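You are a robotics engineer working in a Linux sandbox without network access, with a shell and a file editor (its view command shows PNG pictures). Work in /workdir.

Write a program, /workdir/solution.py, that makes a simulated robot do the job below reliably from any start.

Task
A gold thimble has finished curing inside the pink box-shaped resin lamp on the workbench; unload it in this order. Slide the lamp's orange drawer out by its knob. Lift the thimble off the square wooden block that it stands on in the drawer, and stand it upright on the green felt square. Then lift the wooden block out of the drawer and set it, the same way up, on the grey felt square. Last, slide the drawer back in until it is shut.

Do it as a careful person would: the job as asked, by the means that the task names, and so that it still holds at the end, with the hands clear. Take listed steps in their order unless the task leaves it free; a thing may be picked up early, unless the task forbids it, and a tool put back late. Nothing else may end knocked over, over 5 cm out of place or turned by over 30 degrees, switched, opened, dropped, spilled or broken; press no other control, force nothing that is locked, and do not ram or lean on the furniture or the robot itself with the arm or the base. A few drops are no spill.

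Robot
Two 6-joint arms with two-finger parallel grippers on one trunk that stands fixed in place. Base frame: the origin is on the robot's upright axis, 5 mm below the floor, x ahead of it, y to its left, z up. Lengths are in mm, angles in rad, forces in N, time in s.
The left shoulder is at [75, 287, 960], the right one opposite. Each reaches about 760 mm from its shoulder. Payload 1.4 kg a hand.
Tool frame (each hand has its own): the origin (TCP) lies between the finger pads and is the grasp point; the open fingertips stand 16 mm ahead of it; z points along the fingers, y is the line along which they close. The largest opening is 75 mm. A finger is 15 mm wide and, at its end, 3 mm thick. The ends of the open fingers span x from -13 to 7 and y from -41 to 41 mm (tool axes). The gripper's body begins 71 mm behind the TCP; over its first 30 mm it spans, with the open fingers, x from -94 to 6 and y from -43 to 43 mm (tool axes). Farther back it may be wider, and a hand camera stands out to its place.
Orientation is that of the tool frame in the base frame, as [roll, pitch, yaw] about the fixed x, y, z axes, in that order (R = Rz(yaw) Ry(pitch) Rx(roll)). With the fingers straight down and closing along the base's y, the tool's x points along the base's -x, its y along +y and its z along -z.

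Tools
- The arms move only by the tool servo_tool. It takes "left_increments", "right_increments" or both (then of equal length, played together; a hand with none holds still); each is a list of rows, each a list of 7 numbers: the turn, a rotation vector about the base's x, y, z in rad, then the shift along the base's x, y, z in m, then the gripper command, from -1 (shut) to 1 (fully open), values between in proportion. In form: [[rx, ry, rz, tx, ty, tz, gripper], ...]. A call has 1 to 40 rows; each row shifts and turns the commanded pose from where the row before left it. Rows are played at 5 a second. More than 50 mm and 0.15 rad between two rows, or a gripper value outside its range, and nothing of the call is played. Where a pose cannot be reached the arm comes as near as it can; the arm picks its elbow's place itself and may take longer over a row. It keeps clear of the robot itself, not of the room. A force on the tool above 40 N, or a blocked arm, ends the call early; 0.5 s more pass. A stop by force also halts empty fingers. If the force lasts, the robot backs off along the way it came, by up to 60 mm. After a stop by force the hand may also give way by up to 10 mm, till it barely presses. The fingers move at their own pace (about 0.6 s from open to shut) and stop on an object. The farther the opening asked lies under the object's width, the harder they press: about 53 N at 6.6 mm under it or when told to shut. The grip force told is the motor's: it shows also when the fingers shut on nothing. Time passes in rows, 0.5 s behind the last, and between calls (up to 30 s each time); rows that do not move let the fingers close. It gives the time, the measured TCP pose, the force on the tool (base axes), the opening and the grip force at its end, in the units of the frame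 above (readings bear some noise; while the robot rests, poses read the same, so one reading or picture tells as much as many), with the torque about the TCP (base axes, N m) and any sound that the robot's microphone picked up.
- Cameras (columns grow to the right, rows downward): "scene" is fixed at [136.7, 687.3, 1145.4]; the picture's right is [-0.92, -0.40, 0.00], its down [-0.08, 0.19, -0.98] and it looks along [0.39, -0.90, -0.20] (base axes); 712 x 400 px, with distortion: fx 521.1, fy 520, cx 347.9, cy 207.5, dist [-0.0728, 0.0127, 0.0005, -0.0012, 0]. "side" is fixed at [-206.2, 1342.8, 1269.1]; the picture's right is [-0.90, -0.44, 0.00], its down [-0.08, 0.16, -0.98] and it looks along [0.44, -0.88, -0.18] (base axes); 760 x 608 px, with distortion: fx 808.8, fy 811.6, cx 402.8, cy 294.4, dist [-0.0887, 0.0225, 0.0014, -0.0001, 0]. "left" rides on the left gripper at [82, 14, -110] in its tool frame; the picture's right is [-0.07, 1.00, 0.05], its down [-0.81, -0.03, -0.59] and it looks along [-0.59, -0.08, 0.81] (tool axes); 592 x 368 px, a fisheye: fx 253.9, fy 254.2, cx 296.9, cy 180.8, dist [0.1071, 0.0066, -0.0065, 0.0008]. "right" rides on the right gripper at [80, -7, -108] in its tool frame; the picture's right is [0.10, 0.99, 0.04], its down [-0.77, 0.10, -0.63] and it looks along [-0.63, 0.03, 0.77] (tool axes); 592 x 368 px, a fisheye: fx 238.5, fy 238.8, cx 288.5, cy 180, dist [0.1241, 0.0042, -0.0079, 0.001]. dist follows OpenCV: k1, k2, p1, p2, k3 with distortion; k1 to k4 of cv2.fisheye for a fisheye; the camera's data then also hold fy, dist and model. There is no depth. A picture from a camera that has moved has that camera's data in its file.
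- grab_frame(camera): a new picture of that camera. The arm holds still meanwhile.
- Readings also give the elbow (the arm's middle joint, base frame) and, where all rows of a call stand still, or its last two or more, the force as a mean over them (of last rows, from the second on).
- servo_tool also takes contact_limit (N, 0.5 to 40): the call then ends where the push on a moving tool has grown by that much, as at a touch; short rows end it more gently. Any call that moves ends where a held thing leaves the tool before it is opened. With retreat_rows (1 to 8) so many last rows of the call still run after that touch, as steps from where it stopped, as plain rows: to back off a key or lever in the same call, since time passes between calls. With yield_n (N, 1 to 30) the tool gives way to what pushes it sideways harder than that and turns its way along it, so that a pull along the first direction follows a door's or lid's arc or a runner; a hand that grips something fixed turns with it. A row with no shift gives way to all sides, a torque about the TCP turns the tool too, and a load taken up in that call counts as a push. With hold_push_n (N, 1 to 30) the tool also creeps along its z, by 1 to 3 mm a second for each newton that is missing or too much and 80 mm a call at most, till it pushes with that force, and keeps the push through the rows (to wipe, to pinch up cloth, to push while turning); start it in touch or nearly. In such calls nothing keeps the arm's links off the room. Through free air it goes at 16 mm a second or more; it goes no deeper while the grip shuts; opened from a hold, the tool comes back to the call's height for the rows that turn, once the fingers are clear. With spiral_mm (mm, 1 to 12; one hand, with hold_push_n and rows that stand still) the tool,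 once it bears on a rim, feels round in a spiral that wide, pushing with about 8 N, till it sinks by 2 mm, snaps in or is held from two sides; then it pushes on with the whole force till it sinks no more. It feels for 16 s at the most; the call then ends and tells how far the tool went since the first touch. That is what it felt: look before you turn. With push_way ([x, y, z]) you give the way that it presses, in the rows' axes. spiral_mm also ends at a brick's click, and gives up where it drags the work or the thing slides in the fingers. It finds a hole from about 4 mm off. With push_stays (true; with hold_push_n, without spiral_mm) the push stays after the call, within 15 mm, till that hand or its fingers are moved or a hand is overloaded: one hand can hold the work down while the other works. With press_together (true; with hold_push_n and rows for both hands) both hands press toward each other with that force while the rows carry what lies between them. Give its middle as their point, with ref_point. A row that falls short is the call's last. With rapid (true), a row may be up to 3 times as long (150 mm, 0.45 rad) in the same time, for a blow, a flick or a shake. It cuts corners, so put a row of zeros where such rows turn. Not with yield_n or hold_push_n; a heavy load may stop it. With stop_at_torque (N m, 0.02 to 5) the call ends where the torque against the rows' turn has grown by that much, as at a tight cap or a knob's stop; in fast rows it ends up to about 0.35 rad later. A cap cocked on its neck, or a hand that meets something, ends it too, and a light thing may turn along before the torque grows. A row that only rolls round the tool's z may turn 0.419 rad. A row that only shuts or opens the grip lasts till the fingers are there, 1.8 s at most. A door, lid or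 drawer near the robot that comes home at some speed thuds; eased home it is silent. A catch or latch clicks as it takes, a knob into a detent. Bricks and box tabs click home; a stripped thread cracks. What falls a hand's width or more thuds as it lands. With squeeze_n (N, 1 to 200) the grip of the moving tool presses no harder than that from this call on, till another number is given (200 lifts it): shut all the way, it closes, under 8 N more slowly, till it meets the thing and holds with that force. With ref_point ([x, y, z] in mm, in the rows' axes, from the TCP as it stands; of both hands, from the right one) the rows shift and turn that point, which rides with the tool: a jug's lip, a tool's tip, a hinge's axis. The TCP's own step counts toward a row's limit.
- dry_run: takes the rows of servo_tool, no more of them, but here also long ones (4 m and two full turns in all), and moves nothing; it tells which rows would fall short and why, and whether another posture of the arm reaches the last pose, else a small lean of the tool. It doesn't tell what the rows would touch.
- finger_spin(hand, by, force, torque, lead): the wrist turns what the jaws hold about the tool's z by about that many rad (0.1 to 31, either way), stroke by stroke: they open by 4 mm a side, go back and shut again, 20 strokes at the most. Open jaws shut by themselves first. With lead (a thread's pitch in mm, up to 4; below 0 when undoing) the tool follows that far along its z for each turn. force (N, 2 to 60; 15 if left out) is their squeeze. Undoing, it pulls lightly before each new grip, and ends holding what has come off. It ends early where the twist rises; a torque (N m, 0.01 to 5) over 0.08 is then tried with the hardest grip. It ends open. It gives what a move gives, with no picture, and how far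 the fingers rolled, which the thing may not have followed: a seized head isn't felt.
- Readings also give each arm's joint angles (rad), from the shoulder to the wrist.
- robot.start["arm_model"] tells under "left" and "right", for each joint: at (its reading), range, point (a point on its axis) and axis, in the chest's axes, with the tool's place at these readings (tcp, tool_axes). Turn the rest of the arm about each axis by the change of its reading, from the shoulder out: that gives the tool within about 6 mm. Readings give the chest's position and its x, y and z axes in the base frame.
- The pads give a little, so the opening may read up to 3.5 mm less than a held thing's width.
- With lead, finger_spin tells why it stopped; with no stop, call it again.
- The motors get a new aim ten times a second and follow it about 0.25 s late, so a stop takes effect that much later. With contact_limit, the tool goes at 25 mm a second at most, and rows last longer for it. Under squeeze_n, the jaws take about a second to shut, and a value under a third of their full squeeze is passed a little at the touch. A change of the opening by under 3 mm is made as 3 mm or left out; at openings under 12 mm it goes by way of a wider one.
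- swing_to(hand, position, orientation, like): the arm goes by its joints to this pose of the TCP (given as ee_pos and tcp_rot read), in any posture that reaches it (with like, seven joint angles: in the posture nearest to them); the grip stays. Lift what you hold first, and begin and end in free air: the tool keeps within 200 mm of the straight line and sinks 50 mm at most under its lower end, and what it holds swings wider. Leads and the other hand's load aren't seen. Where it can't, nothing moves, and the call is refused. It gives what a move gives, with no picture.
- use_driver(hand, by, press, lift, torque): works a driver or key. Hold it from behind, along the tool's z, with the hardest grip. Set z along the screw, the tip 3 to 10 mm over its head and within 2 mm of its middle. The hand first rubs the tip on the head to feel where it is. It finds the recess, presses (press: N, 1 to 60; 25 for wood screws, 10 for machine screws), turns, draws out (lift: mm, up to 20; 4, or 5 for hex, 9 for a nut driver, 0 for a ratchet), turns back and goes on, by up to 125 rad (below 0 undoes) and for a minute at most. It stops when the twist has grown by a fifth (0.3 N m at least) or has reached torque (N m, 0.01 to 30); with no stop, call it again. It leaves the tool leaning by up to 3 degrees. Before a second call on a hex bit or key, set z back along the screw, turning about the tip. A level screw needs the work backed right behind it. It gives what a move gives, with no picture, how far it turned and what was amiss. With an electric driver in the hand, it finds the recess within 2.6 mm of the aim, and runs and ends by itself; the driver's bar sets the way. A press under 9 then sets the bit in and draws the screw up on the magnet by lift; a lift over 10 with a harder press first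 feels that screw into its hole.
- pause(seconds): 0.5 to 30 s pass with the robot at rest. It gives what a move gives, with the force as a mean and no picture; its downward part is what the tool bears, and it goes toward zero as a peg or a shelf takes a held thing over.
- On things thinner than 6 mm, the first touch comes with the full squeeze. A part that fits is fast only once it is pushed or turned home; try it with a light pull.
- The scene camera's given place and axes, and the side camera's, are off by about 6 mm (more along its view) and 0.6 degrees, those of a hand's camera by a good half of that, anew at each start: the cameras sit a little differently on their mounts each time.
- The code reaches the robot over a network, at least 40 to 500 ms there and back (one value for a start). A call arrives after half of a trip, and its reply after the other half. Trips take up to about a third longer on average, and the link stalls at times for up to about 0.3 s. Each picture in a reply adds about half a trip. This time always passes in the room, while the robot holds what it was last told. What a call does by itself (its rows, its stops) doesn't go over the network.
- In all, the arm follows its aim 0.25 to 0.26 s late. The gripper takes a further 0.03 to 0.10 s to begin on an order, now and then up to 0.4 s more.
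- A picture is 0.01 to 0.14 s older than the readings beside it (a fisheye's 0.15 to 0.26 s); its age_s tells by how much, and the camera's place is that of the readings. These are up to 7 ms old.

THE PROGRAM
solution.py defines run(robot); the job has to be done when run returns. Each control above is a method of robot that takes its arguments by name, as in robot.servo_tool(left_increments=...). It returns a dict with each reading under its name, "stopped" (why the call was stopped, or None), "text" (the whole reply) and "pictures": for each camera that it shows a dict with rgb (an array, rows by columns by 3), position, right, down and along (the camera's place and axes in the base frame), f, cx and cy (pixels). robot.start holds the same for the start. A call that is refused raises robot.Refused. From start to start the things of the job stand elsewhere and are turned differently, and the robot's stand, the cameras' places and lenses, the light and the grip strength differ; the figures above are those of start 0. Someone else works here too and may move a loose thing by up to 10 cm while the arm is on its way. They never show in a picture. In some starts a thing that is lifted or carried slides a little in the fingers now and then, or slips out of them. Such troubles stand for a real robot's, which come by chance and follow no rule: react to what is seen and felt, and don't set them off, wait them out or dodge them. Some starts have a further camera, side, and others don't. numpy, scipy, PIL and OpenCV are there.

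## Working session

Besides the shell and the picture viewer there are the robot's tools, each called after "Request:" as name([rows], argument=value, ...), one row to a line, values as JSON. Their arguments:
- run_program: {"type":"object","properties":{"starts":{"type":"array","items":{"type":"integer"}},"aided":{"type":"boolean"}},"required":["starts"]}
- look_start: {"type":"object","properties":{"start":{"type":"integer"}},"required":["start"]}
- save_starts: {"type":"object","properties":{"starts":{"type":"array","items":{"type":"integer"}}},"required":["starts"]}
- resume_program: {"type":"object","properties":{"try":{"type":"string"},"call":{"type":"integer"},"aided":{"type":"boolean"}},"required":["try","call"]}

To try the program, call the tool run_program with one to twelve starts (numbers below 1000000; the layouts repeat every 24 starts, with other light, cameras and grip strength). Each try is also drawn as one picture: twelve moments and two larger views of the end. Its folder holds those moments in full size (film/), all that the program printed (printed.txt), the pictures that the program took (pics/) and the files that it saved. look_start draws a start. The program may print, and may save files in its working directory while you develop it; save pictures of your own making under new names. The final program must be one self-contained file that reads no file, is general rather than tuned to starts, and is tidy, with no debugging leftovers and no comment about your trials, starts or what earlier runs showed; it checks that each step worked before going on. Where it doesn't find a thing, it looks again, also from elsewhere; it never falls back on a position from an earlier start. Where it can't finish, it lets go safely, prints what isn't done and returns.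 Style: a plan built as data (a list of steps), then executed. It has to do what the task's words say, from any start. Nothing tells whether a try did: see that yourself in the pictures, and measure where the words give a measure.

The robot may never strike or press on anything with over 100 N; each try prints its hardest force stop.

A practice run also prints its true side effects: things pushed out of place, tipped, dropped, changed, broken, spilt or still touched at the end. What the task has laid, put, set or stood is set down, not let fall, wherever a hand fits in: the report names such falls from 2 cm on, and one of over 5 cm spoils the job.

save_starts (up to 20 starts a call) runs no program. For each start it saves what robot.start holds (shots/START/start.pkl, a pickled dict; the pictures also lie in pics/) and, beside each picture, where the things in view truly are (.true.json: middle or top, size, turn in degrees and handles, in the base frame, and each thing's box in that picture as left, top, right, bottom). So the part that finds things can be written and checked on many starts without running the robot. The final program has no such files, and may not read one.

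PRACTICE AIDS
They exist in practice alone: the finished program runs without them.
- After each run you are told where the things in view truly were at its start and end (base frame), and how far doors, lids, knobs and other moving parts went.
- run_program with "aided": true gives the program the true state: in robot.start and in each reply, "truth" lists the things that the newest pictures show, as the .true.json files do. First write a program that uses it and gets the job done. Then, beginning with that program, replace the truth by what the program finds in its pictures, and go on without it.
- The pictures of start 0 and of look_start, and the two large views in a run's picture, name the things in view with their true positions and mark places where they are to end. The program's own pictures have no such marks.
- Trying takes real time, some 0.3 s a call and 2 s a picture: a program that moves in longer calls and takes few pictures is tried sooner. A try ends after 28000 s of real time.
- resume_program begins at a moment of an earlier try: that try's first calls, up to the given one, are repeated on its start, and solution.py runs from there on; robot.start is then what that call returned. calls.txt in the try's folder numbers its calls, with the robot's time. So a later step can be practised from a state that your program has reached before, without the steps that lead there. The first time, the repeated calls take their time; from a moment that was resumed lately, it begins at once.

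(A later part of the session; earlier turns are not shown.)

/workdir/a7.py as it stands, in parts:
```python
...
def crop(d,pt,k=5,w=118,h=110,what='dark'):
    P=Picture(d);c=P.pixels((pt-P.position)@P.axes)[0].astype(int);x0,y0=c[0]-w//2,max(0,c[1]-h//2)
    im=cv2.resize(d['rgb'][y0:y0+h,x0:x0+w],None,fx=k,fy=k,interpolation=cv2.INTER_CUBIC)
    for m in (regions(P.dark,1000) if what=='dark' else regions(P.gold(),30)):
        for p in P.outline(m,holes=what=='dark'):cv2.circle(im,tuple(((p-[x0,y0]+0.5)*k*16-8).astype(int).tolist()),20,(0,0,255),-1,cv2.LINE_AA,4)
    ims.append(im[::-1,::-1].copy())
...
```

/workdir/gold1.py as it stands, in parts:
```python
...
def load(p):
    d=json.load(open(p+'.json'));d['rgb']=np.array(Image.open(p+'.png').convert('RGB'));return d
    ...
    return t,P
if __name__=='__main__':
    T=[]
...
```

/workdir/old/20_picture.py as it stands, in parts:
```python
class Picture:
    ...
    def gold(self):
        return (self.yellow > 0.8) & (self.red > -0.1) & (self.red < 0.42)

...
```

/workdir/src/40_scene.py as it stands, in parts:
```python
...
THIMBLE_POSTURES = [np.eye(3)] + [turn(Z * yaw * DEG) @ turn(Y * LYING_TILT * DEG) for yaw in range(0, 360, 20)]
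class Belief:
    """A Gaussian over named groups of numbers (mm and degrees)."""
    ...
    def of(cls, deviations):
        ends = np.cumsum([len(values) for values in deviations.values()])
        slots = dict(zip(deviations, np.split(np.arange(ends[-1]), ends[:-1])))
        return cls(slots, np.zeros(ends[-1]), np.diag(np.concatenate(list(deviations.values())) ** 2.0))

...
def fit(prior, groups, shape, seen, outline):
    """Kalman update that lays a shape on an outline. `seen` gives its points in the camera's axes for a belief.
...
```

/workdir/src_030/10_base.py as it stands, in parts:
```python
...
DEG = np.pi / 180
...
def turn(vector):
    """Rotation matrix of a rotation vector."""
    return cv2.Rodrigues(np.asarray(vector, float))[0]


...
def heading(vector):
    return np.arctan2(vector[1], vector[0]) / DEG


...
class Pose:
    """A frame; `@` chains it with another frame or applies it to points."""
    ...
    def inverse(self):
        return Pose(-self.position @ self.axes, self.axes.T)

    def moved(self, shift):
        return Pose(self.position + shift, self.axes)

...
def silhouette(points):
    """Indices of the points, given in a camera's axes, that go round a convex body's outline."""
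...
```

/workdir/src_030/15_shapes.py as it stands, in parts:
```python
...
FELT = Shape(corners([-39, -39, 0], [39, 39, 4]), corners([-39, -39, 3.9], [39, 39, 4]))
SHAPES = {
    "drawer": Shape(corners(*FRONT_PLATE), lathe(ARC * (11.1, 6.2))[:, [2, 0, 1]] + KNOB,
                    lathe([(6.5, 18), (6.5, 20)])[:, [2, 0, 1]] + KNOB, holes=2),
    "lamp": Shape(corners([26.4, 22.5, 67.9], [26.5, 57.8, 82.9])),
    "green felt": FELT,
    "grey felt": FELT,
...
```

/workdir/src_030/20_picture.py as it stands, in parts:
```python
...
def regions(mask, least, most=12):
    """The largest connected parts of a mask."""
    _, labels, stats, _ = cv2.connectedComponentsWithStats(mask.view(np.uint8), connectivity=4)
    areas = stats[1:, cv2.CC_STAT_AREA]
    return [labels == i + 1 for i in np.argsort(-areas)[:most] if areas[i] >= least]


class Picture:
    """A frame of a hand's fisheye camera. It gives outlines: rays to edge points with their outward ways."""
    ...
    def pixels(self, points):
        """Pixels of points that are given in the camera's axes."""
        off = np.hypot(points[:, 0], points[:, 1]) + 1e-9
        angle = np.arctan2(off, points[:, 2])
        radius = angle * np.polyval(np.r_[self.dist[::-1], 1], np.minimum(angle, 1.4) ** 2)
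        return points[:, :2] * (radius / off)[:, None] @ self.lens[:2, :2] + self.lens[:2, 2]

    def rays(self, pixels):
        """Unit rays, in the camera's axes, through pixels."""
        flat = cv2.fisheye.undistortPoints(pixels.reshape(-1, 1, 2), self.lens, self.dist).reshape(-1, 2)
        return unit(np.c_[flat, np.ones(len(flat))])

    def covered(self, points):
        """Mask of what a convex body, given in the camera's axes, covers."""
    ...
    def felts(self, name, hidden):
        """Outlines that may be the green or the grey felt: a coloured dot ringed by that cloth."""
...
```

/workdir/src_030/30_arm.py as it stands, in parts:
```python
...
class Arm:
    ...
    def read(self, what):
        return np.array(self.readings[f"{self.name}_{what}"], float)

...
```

```bash
cd /workdir && cat src/50_plan.py; sed -n 70,95p runs/031_start3000/dev.txt | cut -c1-150 | grep -v "L2"
```

```text
# ---------------------------------------------------------------- choosing hand poses

FELTS = {"thimble": "green felt", "block": "grey felt"}
# For each thing: the opening to come with, the grip in N, and the widths at which the fingers may stop on it.
GRIPS = {
    "thimble": dict(opening=40, squeeze=20, widths=(7, 25)),
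    "block": dict(opening=WIDE_OPEN, squeeze=30, widths=(43, 56)),
    "knob": dict(opening=40, squeeze=35, widths=(16, 25)),
}
HALF_OUT, JUST_OUT, FULLY_OUT = 50, 88, 100
ALOFT = 82    # height over the bench at which a carried thing clears the drawer's front
# Boxes to keep out of, each with the frame that it is given in, and the points that have to keep out of them.
KNOB_ROOM = (KNOB - (6, 32, 14), KNOB + (20, 32, 10))
LEFT_OF_LAMP, RIGHT_OF_LAMP = ([-45, 170, 0], [200, 400, 150]), ([-10, -400, 0], [200, -125, 70])
SOLIDS = [("lamp", HOUSING), ("lamp", LEFT_OF_LAMP), ("lamp", RIGHT_OF_LAMP), ("bench", BENCH),
          ("drawer", FRONT_PLATE), ("drawer", KNOB_ROOM), ("drawer", TRAY),
          ("thimble", ([-9, -9, 0], [9, 9, 23])), ("block", BLOCK)]
HULLS = {"thimble": lathe([(10, 2), (9, 10), (7, 20)], 12),
         "block": np.mgrid[-25:26:10, -25:26:10, 2:25:22].reshape(3, -1).T}
FINGER_END = np.linspace([(-7, 0, 15), (6, 0, 16)], [(-7, 2.6, 15), (6, 2.6, 16)], 3, axis=1)
FINGER_ROOT = np.linspace([(-85, 0, -66), (6, 0, -66)], [(-85, 20, -66), (6, 22, -66)], 3, axis=1)
FINGER_SKIN = np.linspace(np.linspace(*FINGER_END, 7), np.linspace(*FINGER_ROOT, 7), 14).reshape(-1, 3)
GRIPPER_BODY = np.mgrid[-94:7:20, -43:44:43, -101:-70:30].reshape(3, -1).T
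CAMERA_RADIUS = 20
CLUTTER_HEIGHT = 9
TOO_COSTLY = 400


def tightness(room):
    return 2 * (6 - room).clip(0) ** 2


class Solids:
    """Boxes to keep clear of: the known things, the fingers' room at the knob, and the bench beside the lamp."""

    def __init__(self, scene):
        self.boxes = [(name, scene.pose(name).inverse(), low, high) for name, (low, high) in SOLIDS]
        self.bench = scene.belief["bench"][0]

    def room(self, points, shifts, apart):
        """For each shift of a set of points, its distance to the nearest solid except those named."""
        nearest = np.full(len(shifts), np.inf)
        for name, inverse, low, high in self.boxes:
            if name not in apart:
                local = inverse @ (shifts[:, None] + points)
                outside = np.maximum(low - local, local - high)
                distances = np.linalg.norm(outside.clip(0), axis=2) + outside.max(2).clip(max=0)
                nearest = np.minimum(nearest, distances.min(1))
        return nearest

    def crowding(self, arm, pose, opening, apart, shifts=np.zeros((1, 3))):
        """For each shift of a hand, the cost of its fingers, body and camera coming near to other things."""
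        finger, camera = FINGER_SKIN + Y * opening / 2, pose @ [arm.camera_place]
        rooms = [self.room(pose @ np.vstack([finger, finger * (1, -1, 1)]), shifts, apart + ["bench"]),
                 self.room(pose @ GRIPPER_BODY, shifts, apart) - 7,
                 self.room(camera, shifts, apart) - CAMERA_RADIUS,
                 (camera + shifts)[:, 2] - self.bench - CLUTTER_HEIGHT - CAMERA_RADIUS]
        return sum(map(tightness, rooms))


def cheapest(options, weigh):
    """The outcome of the best of (cost, ...) options; `weigh` gives an option's further cost and its outcome."""
    least, best = TOO_COSTLY, None
    for cost, *option in sorted(options, key=lambda entry: entry[0]):
        if cost < least:
            further, outcome = weigh(*option)
            if cost + further < least:
                least, best = cost + further, outcome
    if best is None:
        raise Failed("no hand can get there")
    return best


def strain(scene, arm, *poses):
    """A cost that rules out poses which an arm does not reach with ease."""
    return TOO_COSTLY * any(scene.joints_for(arm, pose, elbow_bend=0.52) is None for pose in poses)


def bearing(arm, position):
    return heading(position - arm.shoulder)


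def fingertips_at(position, axes):
    return Pose(position - axes @ FINGERTIP, axes)


def stand_off(pose, back, up):
    """A hand's pose drawn back and up, without moving along the line on which the fingers close."""
    ahead = unit(np.cross(pose.axes[:, 1], Z))
    return pose.moved(np.cross(ahead, pose.axes[:, 1]) * up - ahead * back)


def plan_opening(scene, names):
    """How far the drawer may stay out without being in the way of these things on their felts."""
    opening = FULLY_OUT
    for name, (low, high) in product(names, (FRONT_PLATE, KNOB_ROOM)):
        ahead, aside, _ = scene.relative(FELTS[name], "lamp").position
        radius = HULLS[name][:, 0].max() - 2
        if abs(aside) < high[1] + radius:
            opening = min(opening, low[0] - ahead - radius)
    return max(opening, JUST_OUT)


def plan_rest(scene, arm):
    """Where, in the lamp's frame, the steadying hand rests: on the front left of the top, far from the start key."""
    lamp, spot = scene.pose("lamp"), np.array([55, 40, HOUSING[1][2]])
    yaw = min(-28, bearing(arm, lamp @ spot) - heading(lamp.axes[:, 0]))

    def weigh(rest):
        return strain(scene, arm, lamp @ rest, lamp @ rest.moved(Z * 20)), rest

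    return cheapest([(pitch, fingertips_at(spot, hand_axes(pitch, yaw))) for pitch in range(42, 88, 3)], weigh)


def knob_holds():
    """Ways to take the knob, rolled away from the steadying hand, as (cost, hand pose in the drawer's frame)."""
    for pitch, roll, yaw in product(range(37, 78, 3), (28, 36, 46), range(-16, 25, 8)):
        axes = turn(Z * yaw * DEG) @ turn(X * roll * DEG) @ hand_axes(pitch, 0)
        yield abs(pitch - 46) + abs(roll - 36) / 3 + abs(yaw), Pose(KNOB - 6 * axes[:, 2], axes)


def plan_knob_grasp(scene, arm, opening, present):
    """The grasp with which to slide the drawer to an opening; the present one, if there is one and it will do."""
    lamp, solids = scene.pose("lamp"), Solids(scene)
    stroke = -np.outer(np.linspace(min(scene.slide, opening) - 6, max(scene.slide, opening), 8), lamp.axes[:, 0])
    apart = ["drawer"] + [name for name in scene.carrier if scene.carrier[name] == "drawer"]

    def weigh(grasp):
        crowded = solids.crowding(arm, lamp @ grasp, GRIPS["knob"]["opening"], apart, stroke).max()
        return crowded + strain(scene, arm, lamp @ grasp.moved(X * 10)), grasp

    return cheapest([*knob_holds(), *[(-15, present)] * bool(present)], weigh)


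def holds(name, thing, straight):
    """Ways to take a thing, as (cost, hand pose), for an arm that comes from this direction."""
    if name == "block":
        facing = heading(thing.axes[:, 0])
        for quarter, skew, short, pitch in product(range(4), (0, 6, 12), (0, 5, 10), range(18, 64, 3)):
            swing = (facing + 90 * quarter - straight + 180) % 360 - 180
            yaw = straight + swing - skew * np.sign(swing)
            tips = thing.position + turn(Z * yaw * DEG) @ (4 - short, 0, 12)
            if abs(swing) < 70:
                yield abs(pitch - 36) + skew + short / 2 + abs(swing) / 10, fingertips_at(tips, hand_axes(pitch, yaw))
    elif thing.axes[2, 2] > 0.7:
        for swing, pitch in product(range(-45, 46, 15), range(18, 64, 3)):
            tips = thing.position + turn(Z * (straight + swing) * DEG) @ ((pitch - 43) / 4, 0, 4.5)
            yield abs(pitch - 36) + abs(swing) / 5, fingertips_at(tips, hand_axes(pitch, straight + swing))
    else:
        for sense, roll, pitch in product((1, -1), (0, -16, 16), range(-36, 57, 4)):
            axes = turn(thing.axes[:, 2] * roll * DEG) @ hand_axes(pitch, heading(sense * thing.axes[:, 2]))
            depth = (7 - 6.5 * abs(np.sin(pitch * DEG))) / np.cos(pitch * DEG)
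            too_flat = abs(pitch + sense * LYING_TILT - 8) - 42
            cost = too_flat if too_flat < 30 else 60 + abs(pitch - 30) / 4
            yield cost + abs(roll), Pose(thing @ (Z * 12) + axes[:, 2] * (depth - FINGERTIP[2]), axes)


def plan_grasp(scene, name):
    """The arm and its grasp, in the thing's frame, with which a thing can be taken to its felt."""
    thing, target, solids = scene.pose(name), scene.pose(FELTS[name]).position, Solids(scene)
    apart = [name] + ["block"] * bool(thing.position[2] > scene.pose("block").position[2] + 20)

    def weigh(arm, grasp):
        cost = (strain(scene, arm, grasp, grasp.moved(Z * 40))
                or solids.crowding(arm, grasp, GRIPS[name]["opening"], apart)[0])
        return cost, (arm, thing.inverse() @ grasp)

    arms = [arm for arm in scene.arms.values()
            if not strain(scene, arm, fingertips_at(target + Z * 30, hand_axes(52, bearing(arm, target))))]
    return cheapest([(cost + np.linalg.norm(target - arm.shoulder) / 20, arm, grasp) for arm in arms
                     for cost, grasp in holds(name, thing, bearing(arm, thing.position))], weigh)


def plan_set_down(scene, arm, name, opening, may_swing):
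    """The hand's pose that stands the held thing as near to its felt's middle as the drawer allows.

    A thimble that was taken lying and cannot be turned upright is laid down so that the next grasp can do it.
    """
    top, solids = scene.pose(FELTS[name]) @ (Z * PATCH[1][2]), Solids(scene)
    grasp = scene.relative(arm.name, name)
    straight = bearing(arm, top) - heading(np.cross(grasp.axes[:, 1], Z))
    shifts = lathe([(radius, 0) for radius in range(0, 31, 3)], 16)[15:]

    def weigh(swing, lean):
        axes = turn(Z * (straight + swing) * DEG) @ turn(grasp.axes[:, 1] * lean * DEG)
        stand = Pose(top + Z * 9 * abs(np.sin(lean * DEG)) - 10 * axes[:, 2] * (X + Y), axes)
        if strain(scene, arm, stand @ grasp, stand.moved(Z * 30) @ grasp):
            return TOO_COSTLY, None
        costs = (np.linalg.norm(shifts, axis=1) + solids.crowding(arm, stand @ grasp, opening, [name], shifts)
                 + tightness(solids.room(stand @ HULLS[name], shifts, [name, "bench"])))
        still_to_do = (100 + 40 * axes[:, 2] @ unit(top - arm.shoulder)) * (abs(lean) == LYING_TILT)
        return costs.min() + still_to_do, stand.moved(shifts[costs.argmin()]) @ grasp

    leans = [*range(-30, 31, 5), LYING_TILT, -LYING_TILT] if name == "thimble" else [0, 5, 10]
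    present = (heading(np.cross(scene.pose(arm.name).axes[:, 1], Z)) - bearing(arm, top) + 180) % 360 - 180
    return cheapest([(abs(swing) / 10 + (swing / 30) ** 2 + abs(lean), swing, lean)
                     for swing, lean in product(range(-135, 136, 15) if may_swing else [present], leans)], weigh)


def plan_route(scene, arm, name, goal):
    """Hand poses that take the held thing up to a goal no higher than need be: round the drawer's front, or over it.

    Where there is little room at the goal, they end above it.
    """
    start, solids, lamp = scene.pose(arm.name), Solids(scene), scene.pose("lamp")
    held = scene.relative(name, arm.name)

    def height(pose):
        return (pose @ held @ SHAPES[name].points)[:, 2].min() - solids.bench

    def aloft(pose):
        return pose.moved(Z * (ALOFT - height(pose)))

    def clear(pose):
        return (solids.room(pose @ held @ HULLS[name], np.zeros((1, 3)), [name])[0] > 11
                and solids.crowding(arm, pose, arm.read("grip_width"), [name])[0] < 10)

    routes = [[goal]]
    if height(start) < FRONT_PLATE[1][2]:
        outward = lamp.axes[:, 1] * np.sign((lamp.inverse() @ goal.position)[1])
        routes += [[start.moved(outward * aside - lamp.axes[:, 0] * back) for back in backs] + [goal.moved(outward * 8)]
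                   for aside, backs in product((118, 130, 110), ((8,), (8, 70)))]
    routes += [[aloft(start), aloft(start.toward(goal, share)), goal] for share in (0.6, 0.8)]
    return next((route for route in routes if all(map(clear, path([start, *route], 12)[1:]))),
                [aloft(start), aloft(goal)])


       true slide 99.9 lamp [658.9  20.  900. ] -1.7 imble [635.0, 20.0] z37 t0 block [635.0, 20.0] z13 t0
  go r t86 [635.  14. 919.] pitch 53 yaw 31 err [-1.6  0.4 -3.5] [-0.4  0.6  0.1] F [-1.6 -1.8  1.7] w 40.5
  go r t88 [635.  14. 919.] pitch 53 yaw 31 err [ 0.1  0.4 -0. ] [0.2 0.3 0.1] F [-10.6  -5.5  -1.6] w 40.5
  grip r (0,) None 16.0 moved [1.3 0.3 0.5]
  go r t93 [636.  14. 954.] pitch 54 yaw 31 err [ 1.3 -0.4  3.1] [0.1 0.  0.2] F [-13.   -6.1  -2.9] w 15.9
       true slide 99.9 lamp [658.9  20.  900. ] -1.7 imble [634.0, 21.0] z74 t3 block [635.0, 20.0] z13 t0
       est thimble right [644.9  15.4  73.2] tilt 0 true ([634.0, 21.0], 74.0, 3)
  go r t100 [ 475. -151.  930.] pitch 43 yaw 22 err [ 0.4  0.3 -1.9] [-0.  -0.   0.2] F [ 0.   1.3 -1.1] w 14.7
       true slide 99.9 lamp [658.9  20.  900. ] -1.7 imble [472.0, -149.0] z42 t14 block [635.0, 20.0] z13 t0
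       est thimble right [ 480.  -153.7   43.2] tilt 10 true ([472.0, -149.0], 42.0, 14)
  go r t104 [ 472. -149.  916.] pitch 48 yaw 22 err [ 0.3  0.4 -0.9] [-0.3 -0.  -0.2] F [-2.6 -0.5 -1.2] w 14.7
       true slide 99.9 lamp [658.9  20.  900. ] -1.7 imble [471.0, -147.0] z30 t9 block [635.0, 20.0] z13 t0
       est thimble right [ 480.9 -149.9   31. ] tilt 5 true ([471.0, -147.0], 30.0, 9)
  go r t107 [ 469. -149.  888.] pitch 49 yaw 22 err [2.  1.2 1.9] [ 0.2 -0.5  0.1] F [1.8 0.7 2.5] w 14.7
       true slide 99.9 lamp [658.9  20.  900. ] -1.7 imble [469.0, -147.0] z6 t7 block [635.0, 20.0] z13 t0
       est thimble right [ 478.8 -148.7    6. ] tilt 5 true ([469.0, -147.0], 6.0, 7)
  grip r (np.float64(29.9),) None 0.1 moved [ 0.1  0.  -0.1]
  go r t112 [ 463. -148.  929.] pitch 49 yaw 22 err [ 0.3  0.3 -1.4] [-0.1 -0.  -0.2] F [ 0.7  0.3 -2.5] w 29.7
       true slide 99.9 lamp [658.9  20.  900. ] -1.7 imble [468.0, -147.0] z6 t0 block [635.0, 20.0] z13 t0
       est thimble bench [ 478.6 -148.5    4.9] tilt 7 true ([468.0, -147.0], 6.0, 0)
  go r t116 [ 375. -236. 1050.] pitch 30 yaw 40 err [-0.8  0.9 -1.9] [ 0.1  0.5 -0.1] F [-6.3  0.4 -5.5] w 75.0
```

```bash
cd /workdir && cat > ds.py <<'E'
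# dataset of looks at a free thimble
import sys,glob,pickle,os
for f in sorted(glob.glob('src/[1-4]*.py')):exec(compile(open(f).read(),f,'exec'))
out=[]
for p in sorted(glob.glob('runs/*/log.pkl')):
    try:C,L,S=pickle.load(open(p,'rb'))
    except Exception as e:continue
    if 'cams' not in S:continue
    G=[c for c in C if c[0]=='grab']
    if len(G)!=len(S['cams']):print('skip',p,len(G),len(S['cams']));continue
    n=0
    for i,(g,cam) in enumerate(zip(G,S['cams'])):
        if len(cam)<5:break
        T={t['name']:t for t in g[2].get('truth',[])}
        cp,ca,E,car,size=cam
        if car['thimble'] in('left','right'):continue
        t=T.get('thimble')
        if t is None:continue
        d=g[2]['pictures'][g[1]['camera']]
        out.append(dict(run=p.split('/')[1],i=i,data=d,cam=(cp,ca),E=E,car=car,size=size,t=t,T=T));n+=1
    print(p,n,end='; ')
pickle.dump(out,open('/tmp/ds.pkl','wb'));print(len(out));print(out[-1]['t'])
E
python3 ds.py; free -g; nproc
```

```text
runs/016_start132/log.pkl 0; runs/016_start17/log.pkl 0; runs/016_start26/log.pkl 0; runs/016_start34/log.pkl 0; runs/017_start1/log.pkl 33; runs/017_start17/log.pkl 35; runs/017_start6/log.pkl 66; runs/018_start1/log.pkl 56; runs/018_start17/log.pkl 63; runs/018_start6/log.pkl 45; runs/019_start200/log.pkl 0; runs/019_start201/log.pkl 0; runs/019_start202/log.pkl 0; runs/019_start203/log.pkl 0; runs/019_start204/log.pkl 0; runs/019_start205/log.pkl 0; runs/019_start206/log.pkl 0; runs/019_start207/log.pkl 0; runs/019_start208/log.pkl 0; runs/019_start209/log.pkl 0; runs/019_start210/log.pkl 0; runs/019_start211/log.pkl 0; runs/020_start13/log.pkl 54; runs/020_start20/log.pkl 75; runs/020_start209/log.pkl 33; runs/020_start7/log.pkl 33; runs/021_start13/log.pkl 54; runs/021_start20/log.pkl 69; runs/021_start209/log.pkl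 62; runs/021_start7/log.pkl 47; runs/022_start20/log.pkl 64; runs/022_start209/log.pkl 92; runs/022_start5/log.pkl 46; runs/022_start7/log.pkl 49; runs/023_start240/log.pkl 0; runs/023_start241/log.pkl 0; runs/023_start242/log.pkl 0; runs/023_start243/log.pkl 0; runs/023_start244/log.pkl 0; runs/023_start246/log.pkl 0; runs/023_start261/log.pkl 0; runs/023_start262/log.pkl 0; runs/023_start263/log.pkl 0; runs/024_start1/log.pkl 58; runs/024_start18/log.pkl 37; runs/024_start261/log.pkl 61; runs/024_start3/log.pkl 37; runs/027_start1022/log.pkl 42; runs/027_start1034/log.pkl 30; runs/028_start2402/log.pkl 32; runs/028_start2404/log.pkl 59; runs/028_start2412/log.pkl 94; runs/028_start2413/log.pkl 40; runs/028_start2419/log.pkl 73; runs/028_start2420/log.pkl 40; runs/029_start2412/log.pkl 57; runs/029_start2414/log.pkl 46; runs/029_start2416/log.pkl 67; runs/029_start2421/log.pkl 53; runs/031_start3000/log.pkl 40; 1842
{'name': 'thimble', 'centre': [468.0, -147.0, 882.0], 'size': [21.0, 20.0, 21.0], 'yaw': -97.0, 'tilt': 0, 'foot_top_z': [871.0, 892.0]}
               total        used        free      shared  buff/cache   available
Mem:               3           0           2           0           1           3
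Swap:              0           0           0
2
```

```bash
cd /workdir && python3 -c "
from PIL import Image, ImageDraw
import sys
d='runs/030_start3000/pics/'
names=['107','112','116','118','121','124','149','155','159','161','163','167','169','173','188','190','197','201','213','215','222','226','238','241']
W,H=296,240
m=Image.new('RGB',(W*6,H*4))
for i,n in enumerate(names):
    im=Image.open(d+n+'_right.png').convert('RGB').crop((140,0,436,240)).rotate(180); ImageDraw.Draw(im).text((5,5),n,fill=(255,255,0)); m.paste(im,(W*(i%6),H*(i//6)))
m.save('m.png')
"
```

```text
(no output)
```

View /workdir/m.png

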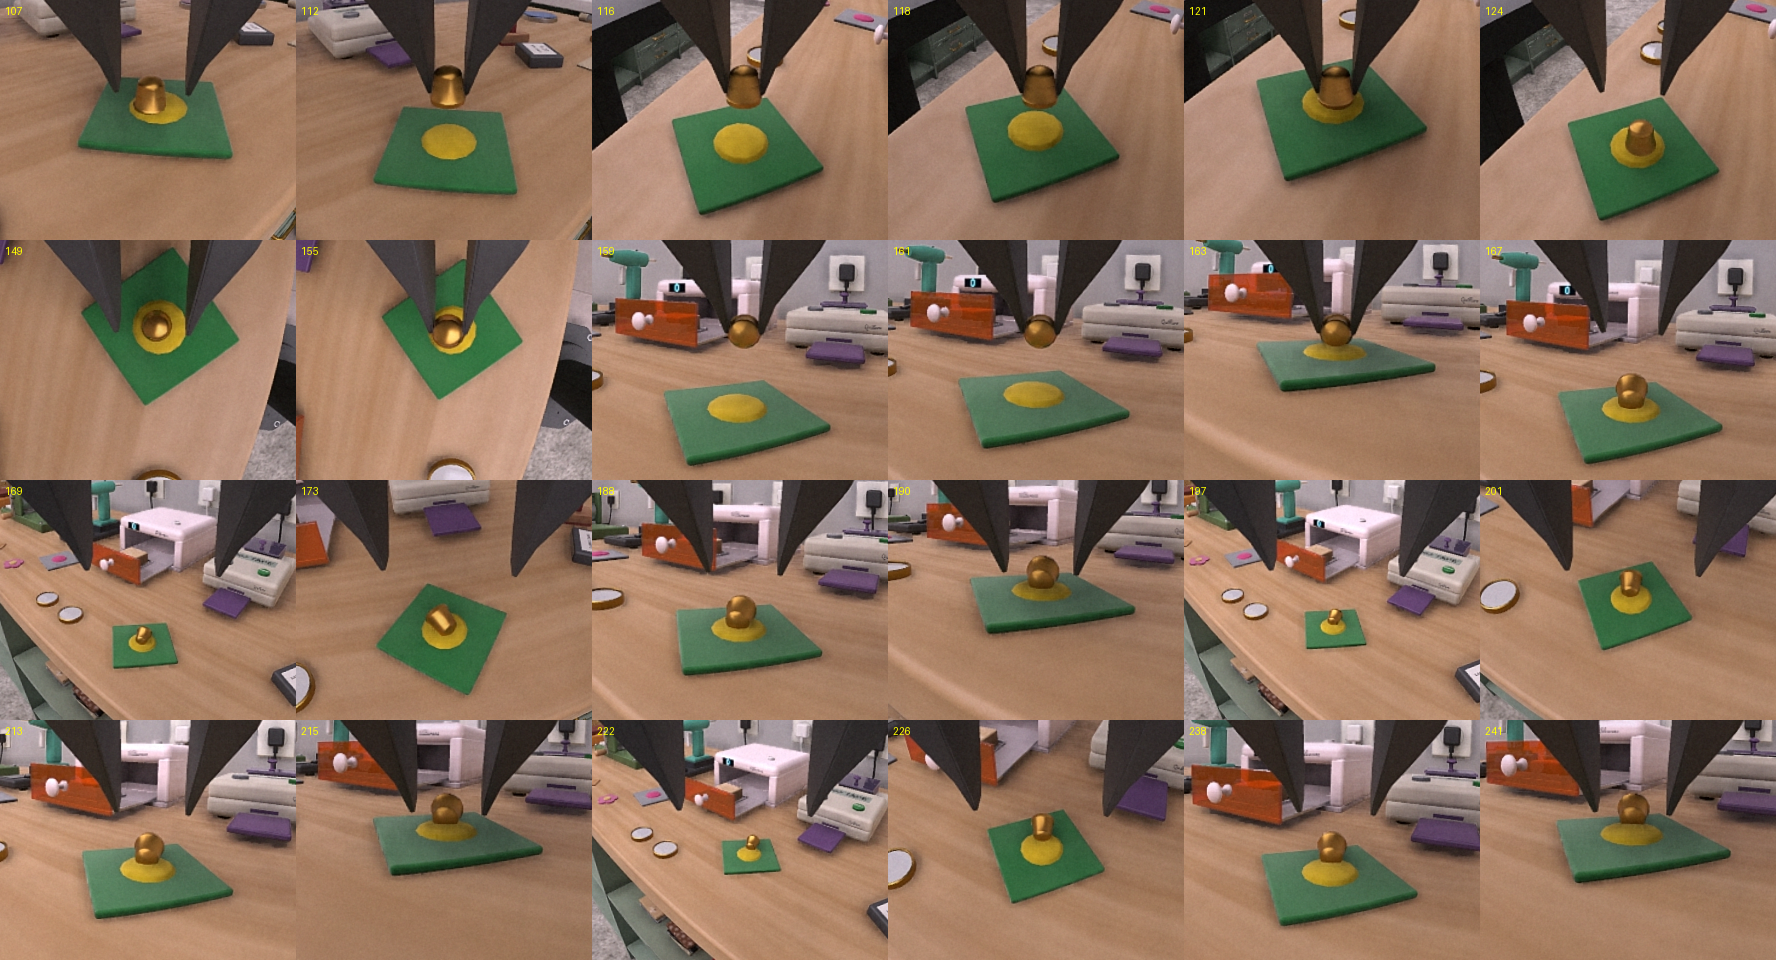

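```bash
cd /workdir && cat > ds.py <<'E'
# dataset of looks at a free thimble
import sys,glob,pickle,os
for f in sorted(glob.glob('src/[1-4]*.py')):exec(compile(open(f).read(),f,'exec'))
out=[]
for p in sorted(glob.glob('runs/*/log.pkl')):
    try:C,L,S=pickle.load(open(p,'rb'))
    except Exception as e:continue
    if 'cams' not in S:continue
    G=[c for c in C if c[0]=='grab']
    if len(G)!=len(S['cams']):continue
    n=0
    for i,(g,cam) in enumerate(zip(G,S['cams'])):
        if len(cam)<5:break
        T={}
        for t in g[2].get('truth',[]):T.setdefault(t['name'],[]).append(t)
        cp,ca,E,car,size=cam
        if car['thimble'] in('left','right'):continue
        t=T.get('thimble',[None])[0]
        if T and t is None:continue
        bench=E['bench'][0][2]
        if t is None:
            if car['thimble']!='bench':continue
            mid=E['thimble'][0]+Z*10;tilt=0
        else:
            if car['thimble']=='drawer' and t['tilt']<5 and i<24:continue
            f=[x for x in T.get('felt patch',[]) if np.linalg.norm(np.array(x['centre'][:2])-E['green felt'][0][:2])<30]
            off=E['green felt'][0]+Z*3-np.array(f[0]['centre']) if f else np.zeros(3)
            mid=np.array(t['centre'])+off;tilt=t['tilt']
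        d=g[2]['pictures'][g[1]['camera']];c=Pose(cp,ca).inverse()@mid
        if np.linalg.norm(c)>290 or c[2]<0:continue
        P=Picture(d,Pose());px=P.pixels(c[None])[0]
        if not(15<px[0]<577 and 15<px[1]<353):continue
        x,y=px.astype(int);r=int(250*10/np.linalg.norm(c))
        if P.gold[max(0,y-r):y+r,max(0,x-r):x+r].mean()<0.15:continue
        out.append(dict(run=p.split('/')[1],i=i,data=d,cam=(cp,ca),E=E,car=car,size=size,t=t,mid=mid,tilt=tilt));n+=1
pickle.dump(out,open('/tmp/ds.pkl','wb'));print(len(out))
import collections
print(collections.Counter(int(round(o['tilt']/10)*10) for o in out))
E
python3 ds.py; ls -la /tmp/ds.pkl; cat src/10_base.py
```

```text
408
Counter({0: 294, 100: 114})
-rw-r--r-- 1 agent agent 267496195 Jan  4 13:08 /tmp/ds.pkl
"""Unload the resin lamp: drawer out, thimble onto the green felt, block onto the grey felt, drawer shut.

The hands' cameras guide every move: one Kalman filter lays models of the things on their outlines in the pictures,
and so learns both where the things are and how far each hand is off its readings. The lamp stands loose, so the left
hand steadies it while the right one works the drawer. The steps are listed in PLAN, at the end of this file.
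"""

from functools import cached_property
from itertools import combinations, product

import cv2
import numpy as np
from scipy.ndimage import gaussian_filter1d, map_coordinates
from scipy.spatial.transform import Rotation

X, Y, Z = np.eye(3)
DEG = np.pi / 180


class Failed(Exception):
    """A step did not come about."""


# ---------------------------------------------------------------- geometry

def turn(vector):
    """Rotation matrix of a rotation vector."""
    return cv2.Rodrigues(np.asarray(vector, float))[0]


def turn_between(start, end):
    """Rotation vector, in base axes, that leads from one orientation to another."""
    return Rotation.from_matrix(end @ start.T).as_rotvec()


def unit(vectors):
    return vectors / (np.linalg.norm(vectors, axis=-1, keepdims=True) + 1e-12)


def heading(vector):
    return np.arctan2(vector[1], vector[0]) / DEG


def hand_axes(pitch, yaw):
    """Tool axes with the fingers raised by pitch from straight down, pointing along yaw (degrees)."""
    return turn(Z * yaw * DEG) @ turn(-Y * pitch * DEG) @ np.diag([-1.0, 1.0, -1.0])


class Pose:
    """A frame; `@` chains it with another frame or applies it to points."""

    def __init__(self, position=(0, 0, 0), axes=np.eye(3)):
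        self.position, self.axes = np.asarray(position, float), axes

    def __matmul__(self, other):
        if isinstance(other, Pose):
            return Pose(self @ other.position, self.axes @ other.axes)
        return np.asarray(other) @ self.axes.T + self.position

    def inverse(self):
        return Pose(-self.position @ self.axes, self.axes.T)

    def moved(self, shift):
        return Pose(self.position + shift, self.axes)

    def toward(self, other, share):
        return Pose(self.position + share * (other.position - self.position),
                    turn(share * turn_between(self.axes, other.axes)) @ self.axes)


def path(poses, stride):
    """Poses on the straight lines through these, at most `stride` mm (or stride / 300 rad) apart."""
    steps = poses[:1]
    for start, end in zip(poses, poses[1:]):
        length = max(np.linalg.norm(end.position - start.position),
                     300 * np.linalg.norm(turn_between(start.axes, end.axes)))
        steps += [start.toward(end, share) for share in np.linspace(0, 1, int(length / stride) + 2)[1:]]
    return steps


def corners(low, high):
    return np.array([[x, y, z] for x in (low[0], high[0]) for y in (low[1], high[1])
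                     for z in (low[2], high[2])], float)


def lathe(profile, count=20):
    """Points of a body that is round about z, from (radius, height) pairs."""
    angles = np.arange(count) * 2 * np.pi / count
    return np.vstack([np.c_[r * np.cos(angles), r * np.sin(angles), np.full(count, h)] for r, h in profile])


def silhouette(points):
    """Indices of the points, given in a camera's axes, that go round a convex body's outline."""
    ahead = unit(unit(points).sum(0))
    side = unit(np.cross(ahead, Y))
    flat = points @ np.c_[side, np.cross(ahead, side)] / np.maximum(points @ ahead, 1)[:, None]
    return cv2.convexHull((flat * 1000).astype(np.float32), clockwise=True, returnPoints=False)[:, 0]
```

```bash
cd /workdir && cat > ds2.py <<'E'
# pictures of the failed try, with cameras fitted on the green felt
import sys,glob,pickle,json
for f in sorted(glob.glob('src/[1-4]*.py')):exec(compile(open(f).read(),f,'exec'))
from PIL import Image
out=[]
felt=Pose((470,-148,865),turn(Z*136*DEG))
for n in [81,84,86,89,91,102,105,107,124,127,129,131,134,144,146,149,167,171,173,176,186,188,190,201,203,206,211,213,226,229,231,236,238]:
    p=f'runs/030_start3000/pics/{n:03d}_right';d=json.load(open(p+'.json'));d['rgb']=np.array(Image.open(p+'.png').convert('RGB'))
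    P=Picture(d,Pose());c0=P.mount
    o=next(P.felts('green felt',np.zeros(P.light.shape,bool)))
    ray=c0.axes@o[:,0].sum(0);spot=c0.position+ray*(868-c0.position[2])/ray[2]
    c0=c0.moved((felt.position-spot)*(X+Y))
    cam=lambda b:Pose(c0.position+b['c'][:3],turn(b['c'][3:]*DEG)@c0.axes)
    b,a,s=fit(Belief.of({'c':[20,20,8,2.5,2.5,10]}),['c'],FELT,lambda b:cam(b).inverse()@felt@FELT.points,o)
    print(n,a,len(o),b['c'].round(1));c=cam(b)
    out.append(dict(run='030_start3000',i=n,data=d,cam=(c.position,c.axes),size=np.zeros(2),mid=felt.position+Z*16,tilt=0 if n<150 else 99,t=None))
pickle.dump(out,open('/tmp/ds2.pkl','wb'))
E
python3 ds2.py
cat > po.py <<'E'
import sys,glob,pickle
for f in sorted(glob.glob('src/[1-4]*.py')):exec(compile(open(f).read(),f,'exec'))
np.set_printoptions(linewidth=200,suppress=True,precision=2)
D=pickle.load(open('/tmp/ds.pkl','rb'))+pickle.load(open('/tmp/ds2.pkl','rb'))
out=[]
for o in D:
    P=Picture(o['data'],Pose());cam=Pose(*o['cam']);inv=cam.inverse();px=P.pixels((inv@o['mid'])[None])[0]
    R=regions(P.gold,40)
    if not R:continue
    reg=min(R,key=lambda r:np.linalg.norm(np.argwhere(r).mean(0)[::-1]-px))
    c=np.argwhere(reg).mean(0)[::-1].copy();ray=cam.axes@P.rays(c)[0]
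    mid=cam.position+ray*(o['mid'][2]-1-cam.position[2])/ray[2]
    if np.linalg.norm(mid-o['mid'])>25:mid=cam.position+ray*np.linalg.norm(o['mid']-cam.position)
    loops=[];iou=[]
    for ax in THIMBLE_POSTURES:
        pts=inv@Pose(mid-9.5*ax[:,2],ax)@(SHAPES['thimble'].points*(1+o['size'][[0,0,1]]/100))
        loops.append(P.pixels(pts[silhouette(pts)]));cv=P.covered(pts);iou.append((cv&reg).sum()/(cv|reg).sum())
    x0,y0=(c-48).astype(int);pad=lambda a:np.pad(a,[(60,60),(60,60)]+[(0,0)]*(a.ndim-2),mode='edge')[y0+60:y0+156,x0+60:x0+156].copy()
    out.append(dict(run=o['run'],i=o['i'],tilt=o['tilt'],rgb=pad(o['data']['rgb']),red=pad(P.red),yellow=pad(P.yellow),gold=pad(P.gold),lemon=pad(P.lemon),dark=pad(P.dark),orange=pad(P.orange),reg=pad(reg),
        loops=[l-(x0,y0) for l in loops],iou=np.array(iou),dist=np.linalg.norm(mid-cam.position),elev=np.arcsin(-ray[2])/DEG,az=heading(ray)))
pickle.dump(out,open('/tmp/po.pkl','wb'));print(len(out))
E
python3 po.py
```

```text
81 153 159 [-20.4   0.1   0.3   0.5  -0.9  -2.8]
84 91 92 [-8.9 10.2  5.8 -1.6  0.4 -2.1]
86 157 158 [-11.5   8.7   1.2  -2.   -0.8  -2.3]
89 146 146 [-10.9   4.8  -1.6  -0.2  -1.4  -1.9]
91 170 171 [-5.3  1.   3.6 -1.9 -0.  -1.6]
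102 146 148 [-9.7  9.4  0.2  0.2 -1.6 -1.9]
105 180 181 [-10.4  10.5   1.    0.1  -1.5  -1.9]
107 166 169 [-16.7  16.1   1.3   0.   -1.4  -2. ]
124 160 160 [-8.2 -3.1  3.7 -1.9 -0.6 -1.6]
127 97 97 [-6.4 10.3  5.4 -1.5  0.5 -1.9]
129 159 160 [-11.4   8.5   1.4  -2.1  -0.8  -2.3]
131 148 148 [-10.3   4.8  -1.3  -0.3  -1.2  -1.9]
134 173 175 [-4.9  0.6  3.3 -1.7 -0.  -1.6]
144 72 72 [ 5.6  1.3 -5.   0.  -0.1 -1.4]
146 113 118 [-8.5  6.5 -6.4 -0.6  0.2 -1.1]
149 141 150 [-2.8 13.5 -5.8 -1.4 -0.3 -1. ]
167 163 165 [-21.6  -3.8   0.3   0.6  -0.8  -2.7]
171 156 157 [-11.4   8.7   1.5  -2.1  -0.8  -2.2]
173 155 156 [-9.9  5.3 -1.9 -0.4 -1.3 -2. ]
176 177 177 [-5.1  0.7  3.1 -1.8 -0.1 -1.6]
186 105 106 [-13.3  -1.    1.4  -0.   -0.6  -2.4]
188 153 154 [-23.9  -5.4   1.8  -0.1  -0.9  -2.6]
190 153 161 [-23.8  -9.5   0.5   0.1  -1.2  -2.2]
201 138 138 [-12.2   7.7   2.1  -2.2  -0.7  -1.8]
203 151 151 [-10.6   3.6  -1.3  -0.3  -1.3  -1.4]
206 177 179 [-4.3 -0.3  2.5 -1.6 -0.1 -1.4]
211 119 121 [-14.   -3.2   1.6  -0.3  -0.5  -2.3]
213 155 156 [-22.   -4.6   1.3   0.1  -0.8  -2.1]
226 139 140 [-13.1   6.    1.5  -2.2  -0.8  -1.1]
229 160 160 [-10.5   2.3  -1.6  -0.3  -1.3  -0.8]
231 168 171 [-3.4 -1.2  2.2 -1.6 -0.  -0.6]
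236 112 122 [-16.1   3.5   1.7  -1.1  -0.7  -1.6]
238 158 162 [-21.   -5.7   1.    0.3  -0.8  -1.5]
441
```

```bash
cd /workdir && cat > po2.py <<'E'
import pickle,numpy as np,cv2,sys
from scipy.ndimage import map_coordinates
np.set_printoptions(linewidth=200,suppress=True,precision=2)
D=pickle.load(open('/tmp/po.pkl','rb'))
def resample(l,n=36):
    l=np.vstack([l,l[:1]]);s=np.r_[0,np.cumsum(np.linalg.norm(np.diff(l,axis=0),axis=1))];t=np.linspace(0,s[-1],n,endpoint=False)
    p=np.c_[np.interp(t,s,l[:,0]),np.interp(t,s,l[:,1])];a=np.roll(p,-1,0)-np.roll(p,1,0);return p,a/np.linalg.norm(a,axis=1)[:,None]
def creases(o,blur=0.8,k=0.03,nd=8,mask=True,hue=0):
    rgb=cv2.GaussianBlur(o['rgb'].astype(np.float32),(0,0),0.7);L=np.log(rgb+10)
    if blur:L=cv2.GaussianBlur(L,(0,0),blur)
    if hue:L=L-hue*L.mean(2,keepdims=True)
    down,right=np.gradient(L,axis=(0,1))
    s=np.array([np.sqrt(((down*np.cos(a)-right*np.sin(a))**2).mean(2)) for a in np.arange(nd)*np.pi/nd])
    e=(s-np.roll(s,nd//2,0)).clip(0);return e/(e+k)
def edge(o,scales=(1,),**k):
    C=creases(o,**k);nd=len(C);sh=np.mgrid[-4:4.1:.5,-4:4.1:.5].reshape(2,-1).T*np.ptp(o['loops'][0],axis=0).mean()/28;out=[]
    for l in o['loops']:
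        p,a=resample(l);d=(np.arctan2(a[:,1],a[:,0])*nd/np.pi).round()%nd;best=0
        for s in scales:
            q=(p-p.mean(0))*s+p.mean(0)+sh[:,None]
            best=max(best,map_coordinates(C,[np.broadcast_to(d,q.shape[:2]),q[...,1],q[...,0]],order=1,mode='nearest').mean(1).max())
        out.append(best)
    return np.array(out)
def report(name,S):
    m=np.array([s[0]-s[1:].max() for s in S]);up=np.array([o['tilt']<30 for o in D]);el=np.array([o['elev'] for o in D]);di=np.array([o['dist'] for o in D]);ok=np.array([o['iou'].max()>0.55 for o in D])
    t=name
    for lab,g in(('low',ok&(el<40)&(di<175)),('down',ok&(el>=40)&(di<215)),('far',ok&(di>=215))):
        a,b=m[g&up],m[g&~up];t+=f'\n   {lab} up n{len(a)} wrong {(a<0).sum()} {np.percentile(a,[0,5,50])} | ly n{len(b)} wrong {(b>0).sum()} {np.percentile(b,[50,95,100])} auc {(a[:,None]>b).mean():.3f}'
    print(t,'\n   030:',np.array([x for x,o in zip(m,D) if o['run'][:3]=='030' and o['i'] in(81,86,89,91,124,129,131,134,167,171,173,176)]));return m
if __name__=='__main__':
    report('iou',[o['iou'] for o in D])
    for k in [dict(),dict(blur=0),dict(blur=0,k=0.08),dict(blur=0,hue=0.7),dict(blur=0,scales=(.94,1,1.06))]:
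        report(str(k),[edge(o,**k) for o in D])
E
time python3 po2.py
```

```text
iou
   low up n154 wrong 99 [-0.21 -0.09 -0.01] | ly n20 wrong 0 [-0.1  -0.07 -0.06] auc 0.952
   down up n55 wrong 29 [-0.2  -0.11 -0.01] | ly n64 wrong 7 [-0.11  0.03  0.1 ] auc 0.836
   far up n64 wrong 42 [-0.1  -0.08 -0.01] | ly n31 wrong 4 [-0.09  0.02  0.04] auc 0.787 
   030: [-0.03 -0.06 -0.03  0.02 -0.09 -0.04 -0.01 -0.01 -0.12 -0.02 -0.15 -0.06]
{}
   low up n154 wrong 12 [-0.12 -0.01  0.08] | ly n20 wrong 0 [-0.2  -0.05 -0.05] auc 0.996
   down up n55 wrong 9 [-0.05 -0.02  0.03] | ly n64 wrong 3 [-0.19 -0.02  0.03] auc 0.986
   far up n64 wrong 6 [-0.09 -0.03  0.05] | ly n31 wrong 0 [-0.25 -0.04 -0.02] auc 0.991 
   030: [ 0.03  0.01  0.01  0.03  0.11  0.02  0.02  0.03 -0.23 -0.02 -0.19 -0.15]
{'blur': 0}
   low up n154 wrong 14 [-0.13 -0.01  0.08] | ly n20 wrong 0 [-0.21 -0.08 -0.06] auc 0.998
   down up n55 wrong 6 [-0.06 -0.    0.05] | ly n64 wrong 3 [-0.21 -0.02  0.03] auc 0.988
   far up n64 wrong 6 [-0.09 -0.03  0.05] | ly n31 wrong 0 [-0.26 -0.06 -0.04] auc 0.992 
   030: [ 0.04  0.04  0.01  0.03  0.15  0.03  0.02  0.05 -0.23 -0.02 -0.22 -0.19]
{'blur': 0, 'k': 0.08}
   low up n154 wrong 12 [-0.11 -0.02  0.06] | ly n20 wrong 0 [-0.18 -0.07 -0.07] auc 0.998
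   down up n55 wrong 4 [-0.07 -0.    0.05] | ly n64 wrong 2 [-0.17 -0.01  0.04] auc 0.988
   far up n64 wrong 6 [-0.11 -0.03  0.06] | ly n31 wrong 0 [-0.23 -0.04 -0.03] auc 0.989 
   030: [ 0.03  0.05  0.02  0.02  0.14  0.03  0.03  0.05 -0.18 -0.03 -0.17 -0.16]
{'blur': 0, 'hue': 0.7}
   low up n154 wrong 14 [-0.09 -0.02  0.06] | ly n20 wrong 0 [-0.2  -0.05 -0.04] auc 0.997
   down up n55 wrong 3 [-0.03 -0.    0.04] | ly n64 wrong 3 [-0.19 -0.01  0.03] auc 0.984
   far up n64 wrong 6 [-0.07 -0.03  0.06] | ly n31 wrong 0 [-0.25 -0.06 -0.03] auc 0.996 
   030: [ 0.03  0.02  0.01 -0.03  0.1   0.04  0.02  0.02 -0.21 -0.07 -0.2  -0.18]
{'blur': 0, 'scales': (0.94, 1, 1.06)}
   low up n154 wrong 7 [-0.09  0.    0.1 ] | ly n20 wrong 0 [-0.17 -0.07 -0.05] auc 0.998
   down up n55 wrong 17 [-0.06 -0.02  0.02] | ly n64 wrong 3 [-0.2  -0.02  0.03] auc 0.974
   far up n64 wrong 12 [-0.09 -0.03  0.06] | ly n31 wrong 1 [-0.25 -0.01  0.02] auc 0.975 
   030: [-0.02 -0.04 -0.    0.    0.05 -0.01  0.02 -0.   -0.18 -0.02 -0.22 -0.23]
real	0m32.571s
user	0m31.708s
sys	0m1.064s
```

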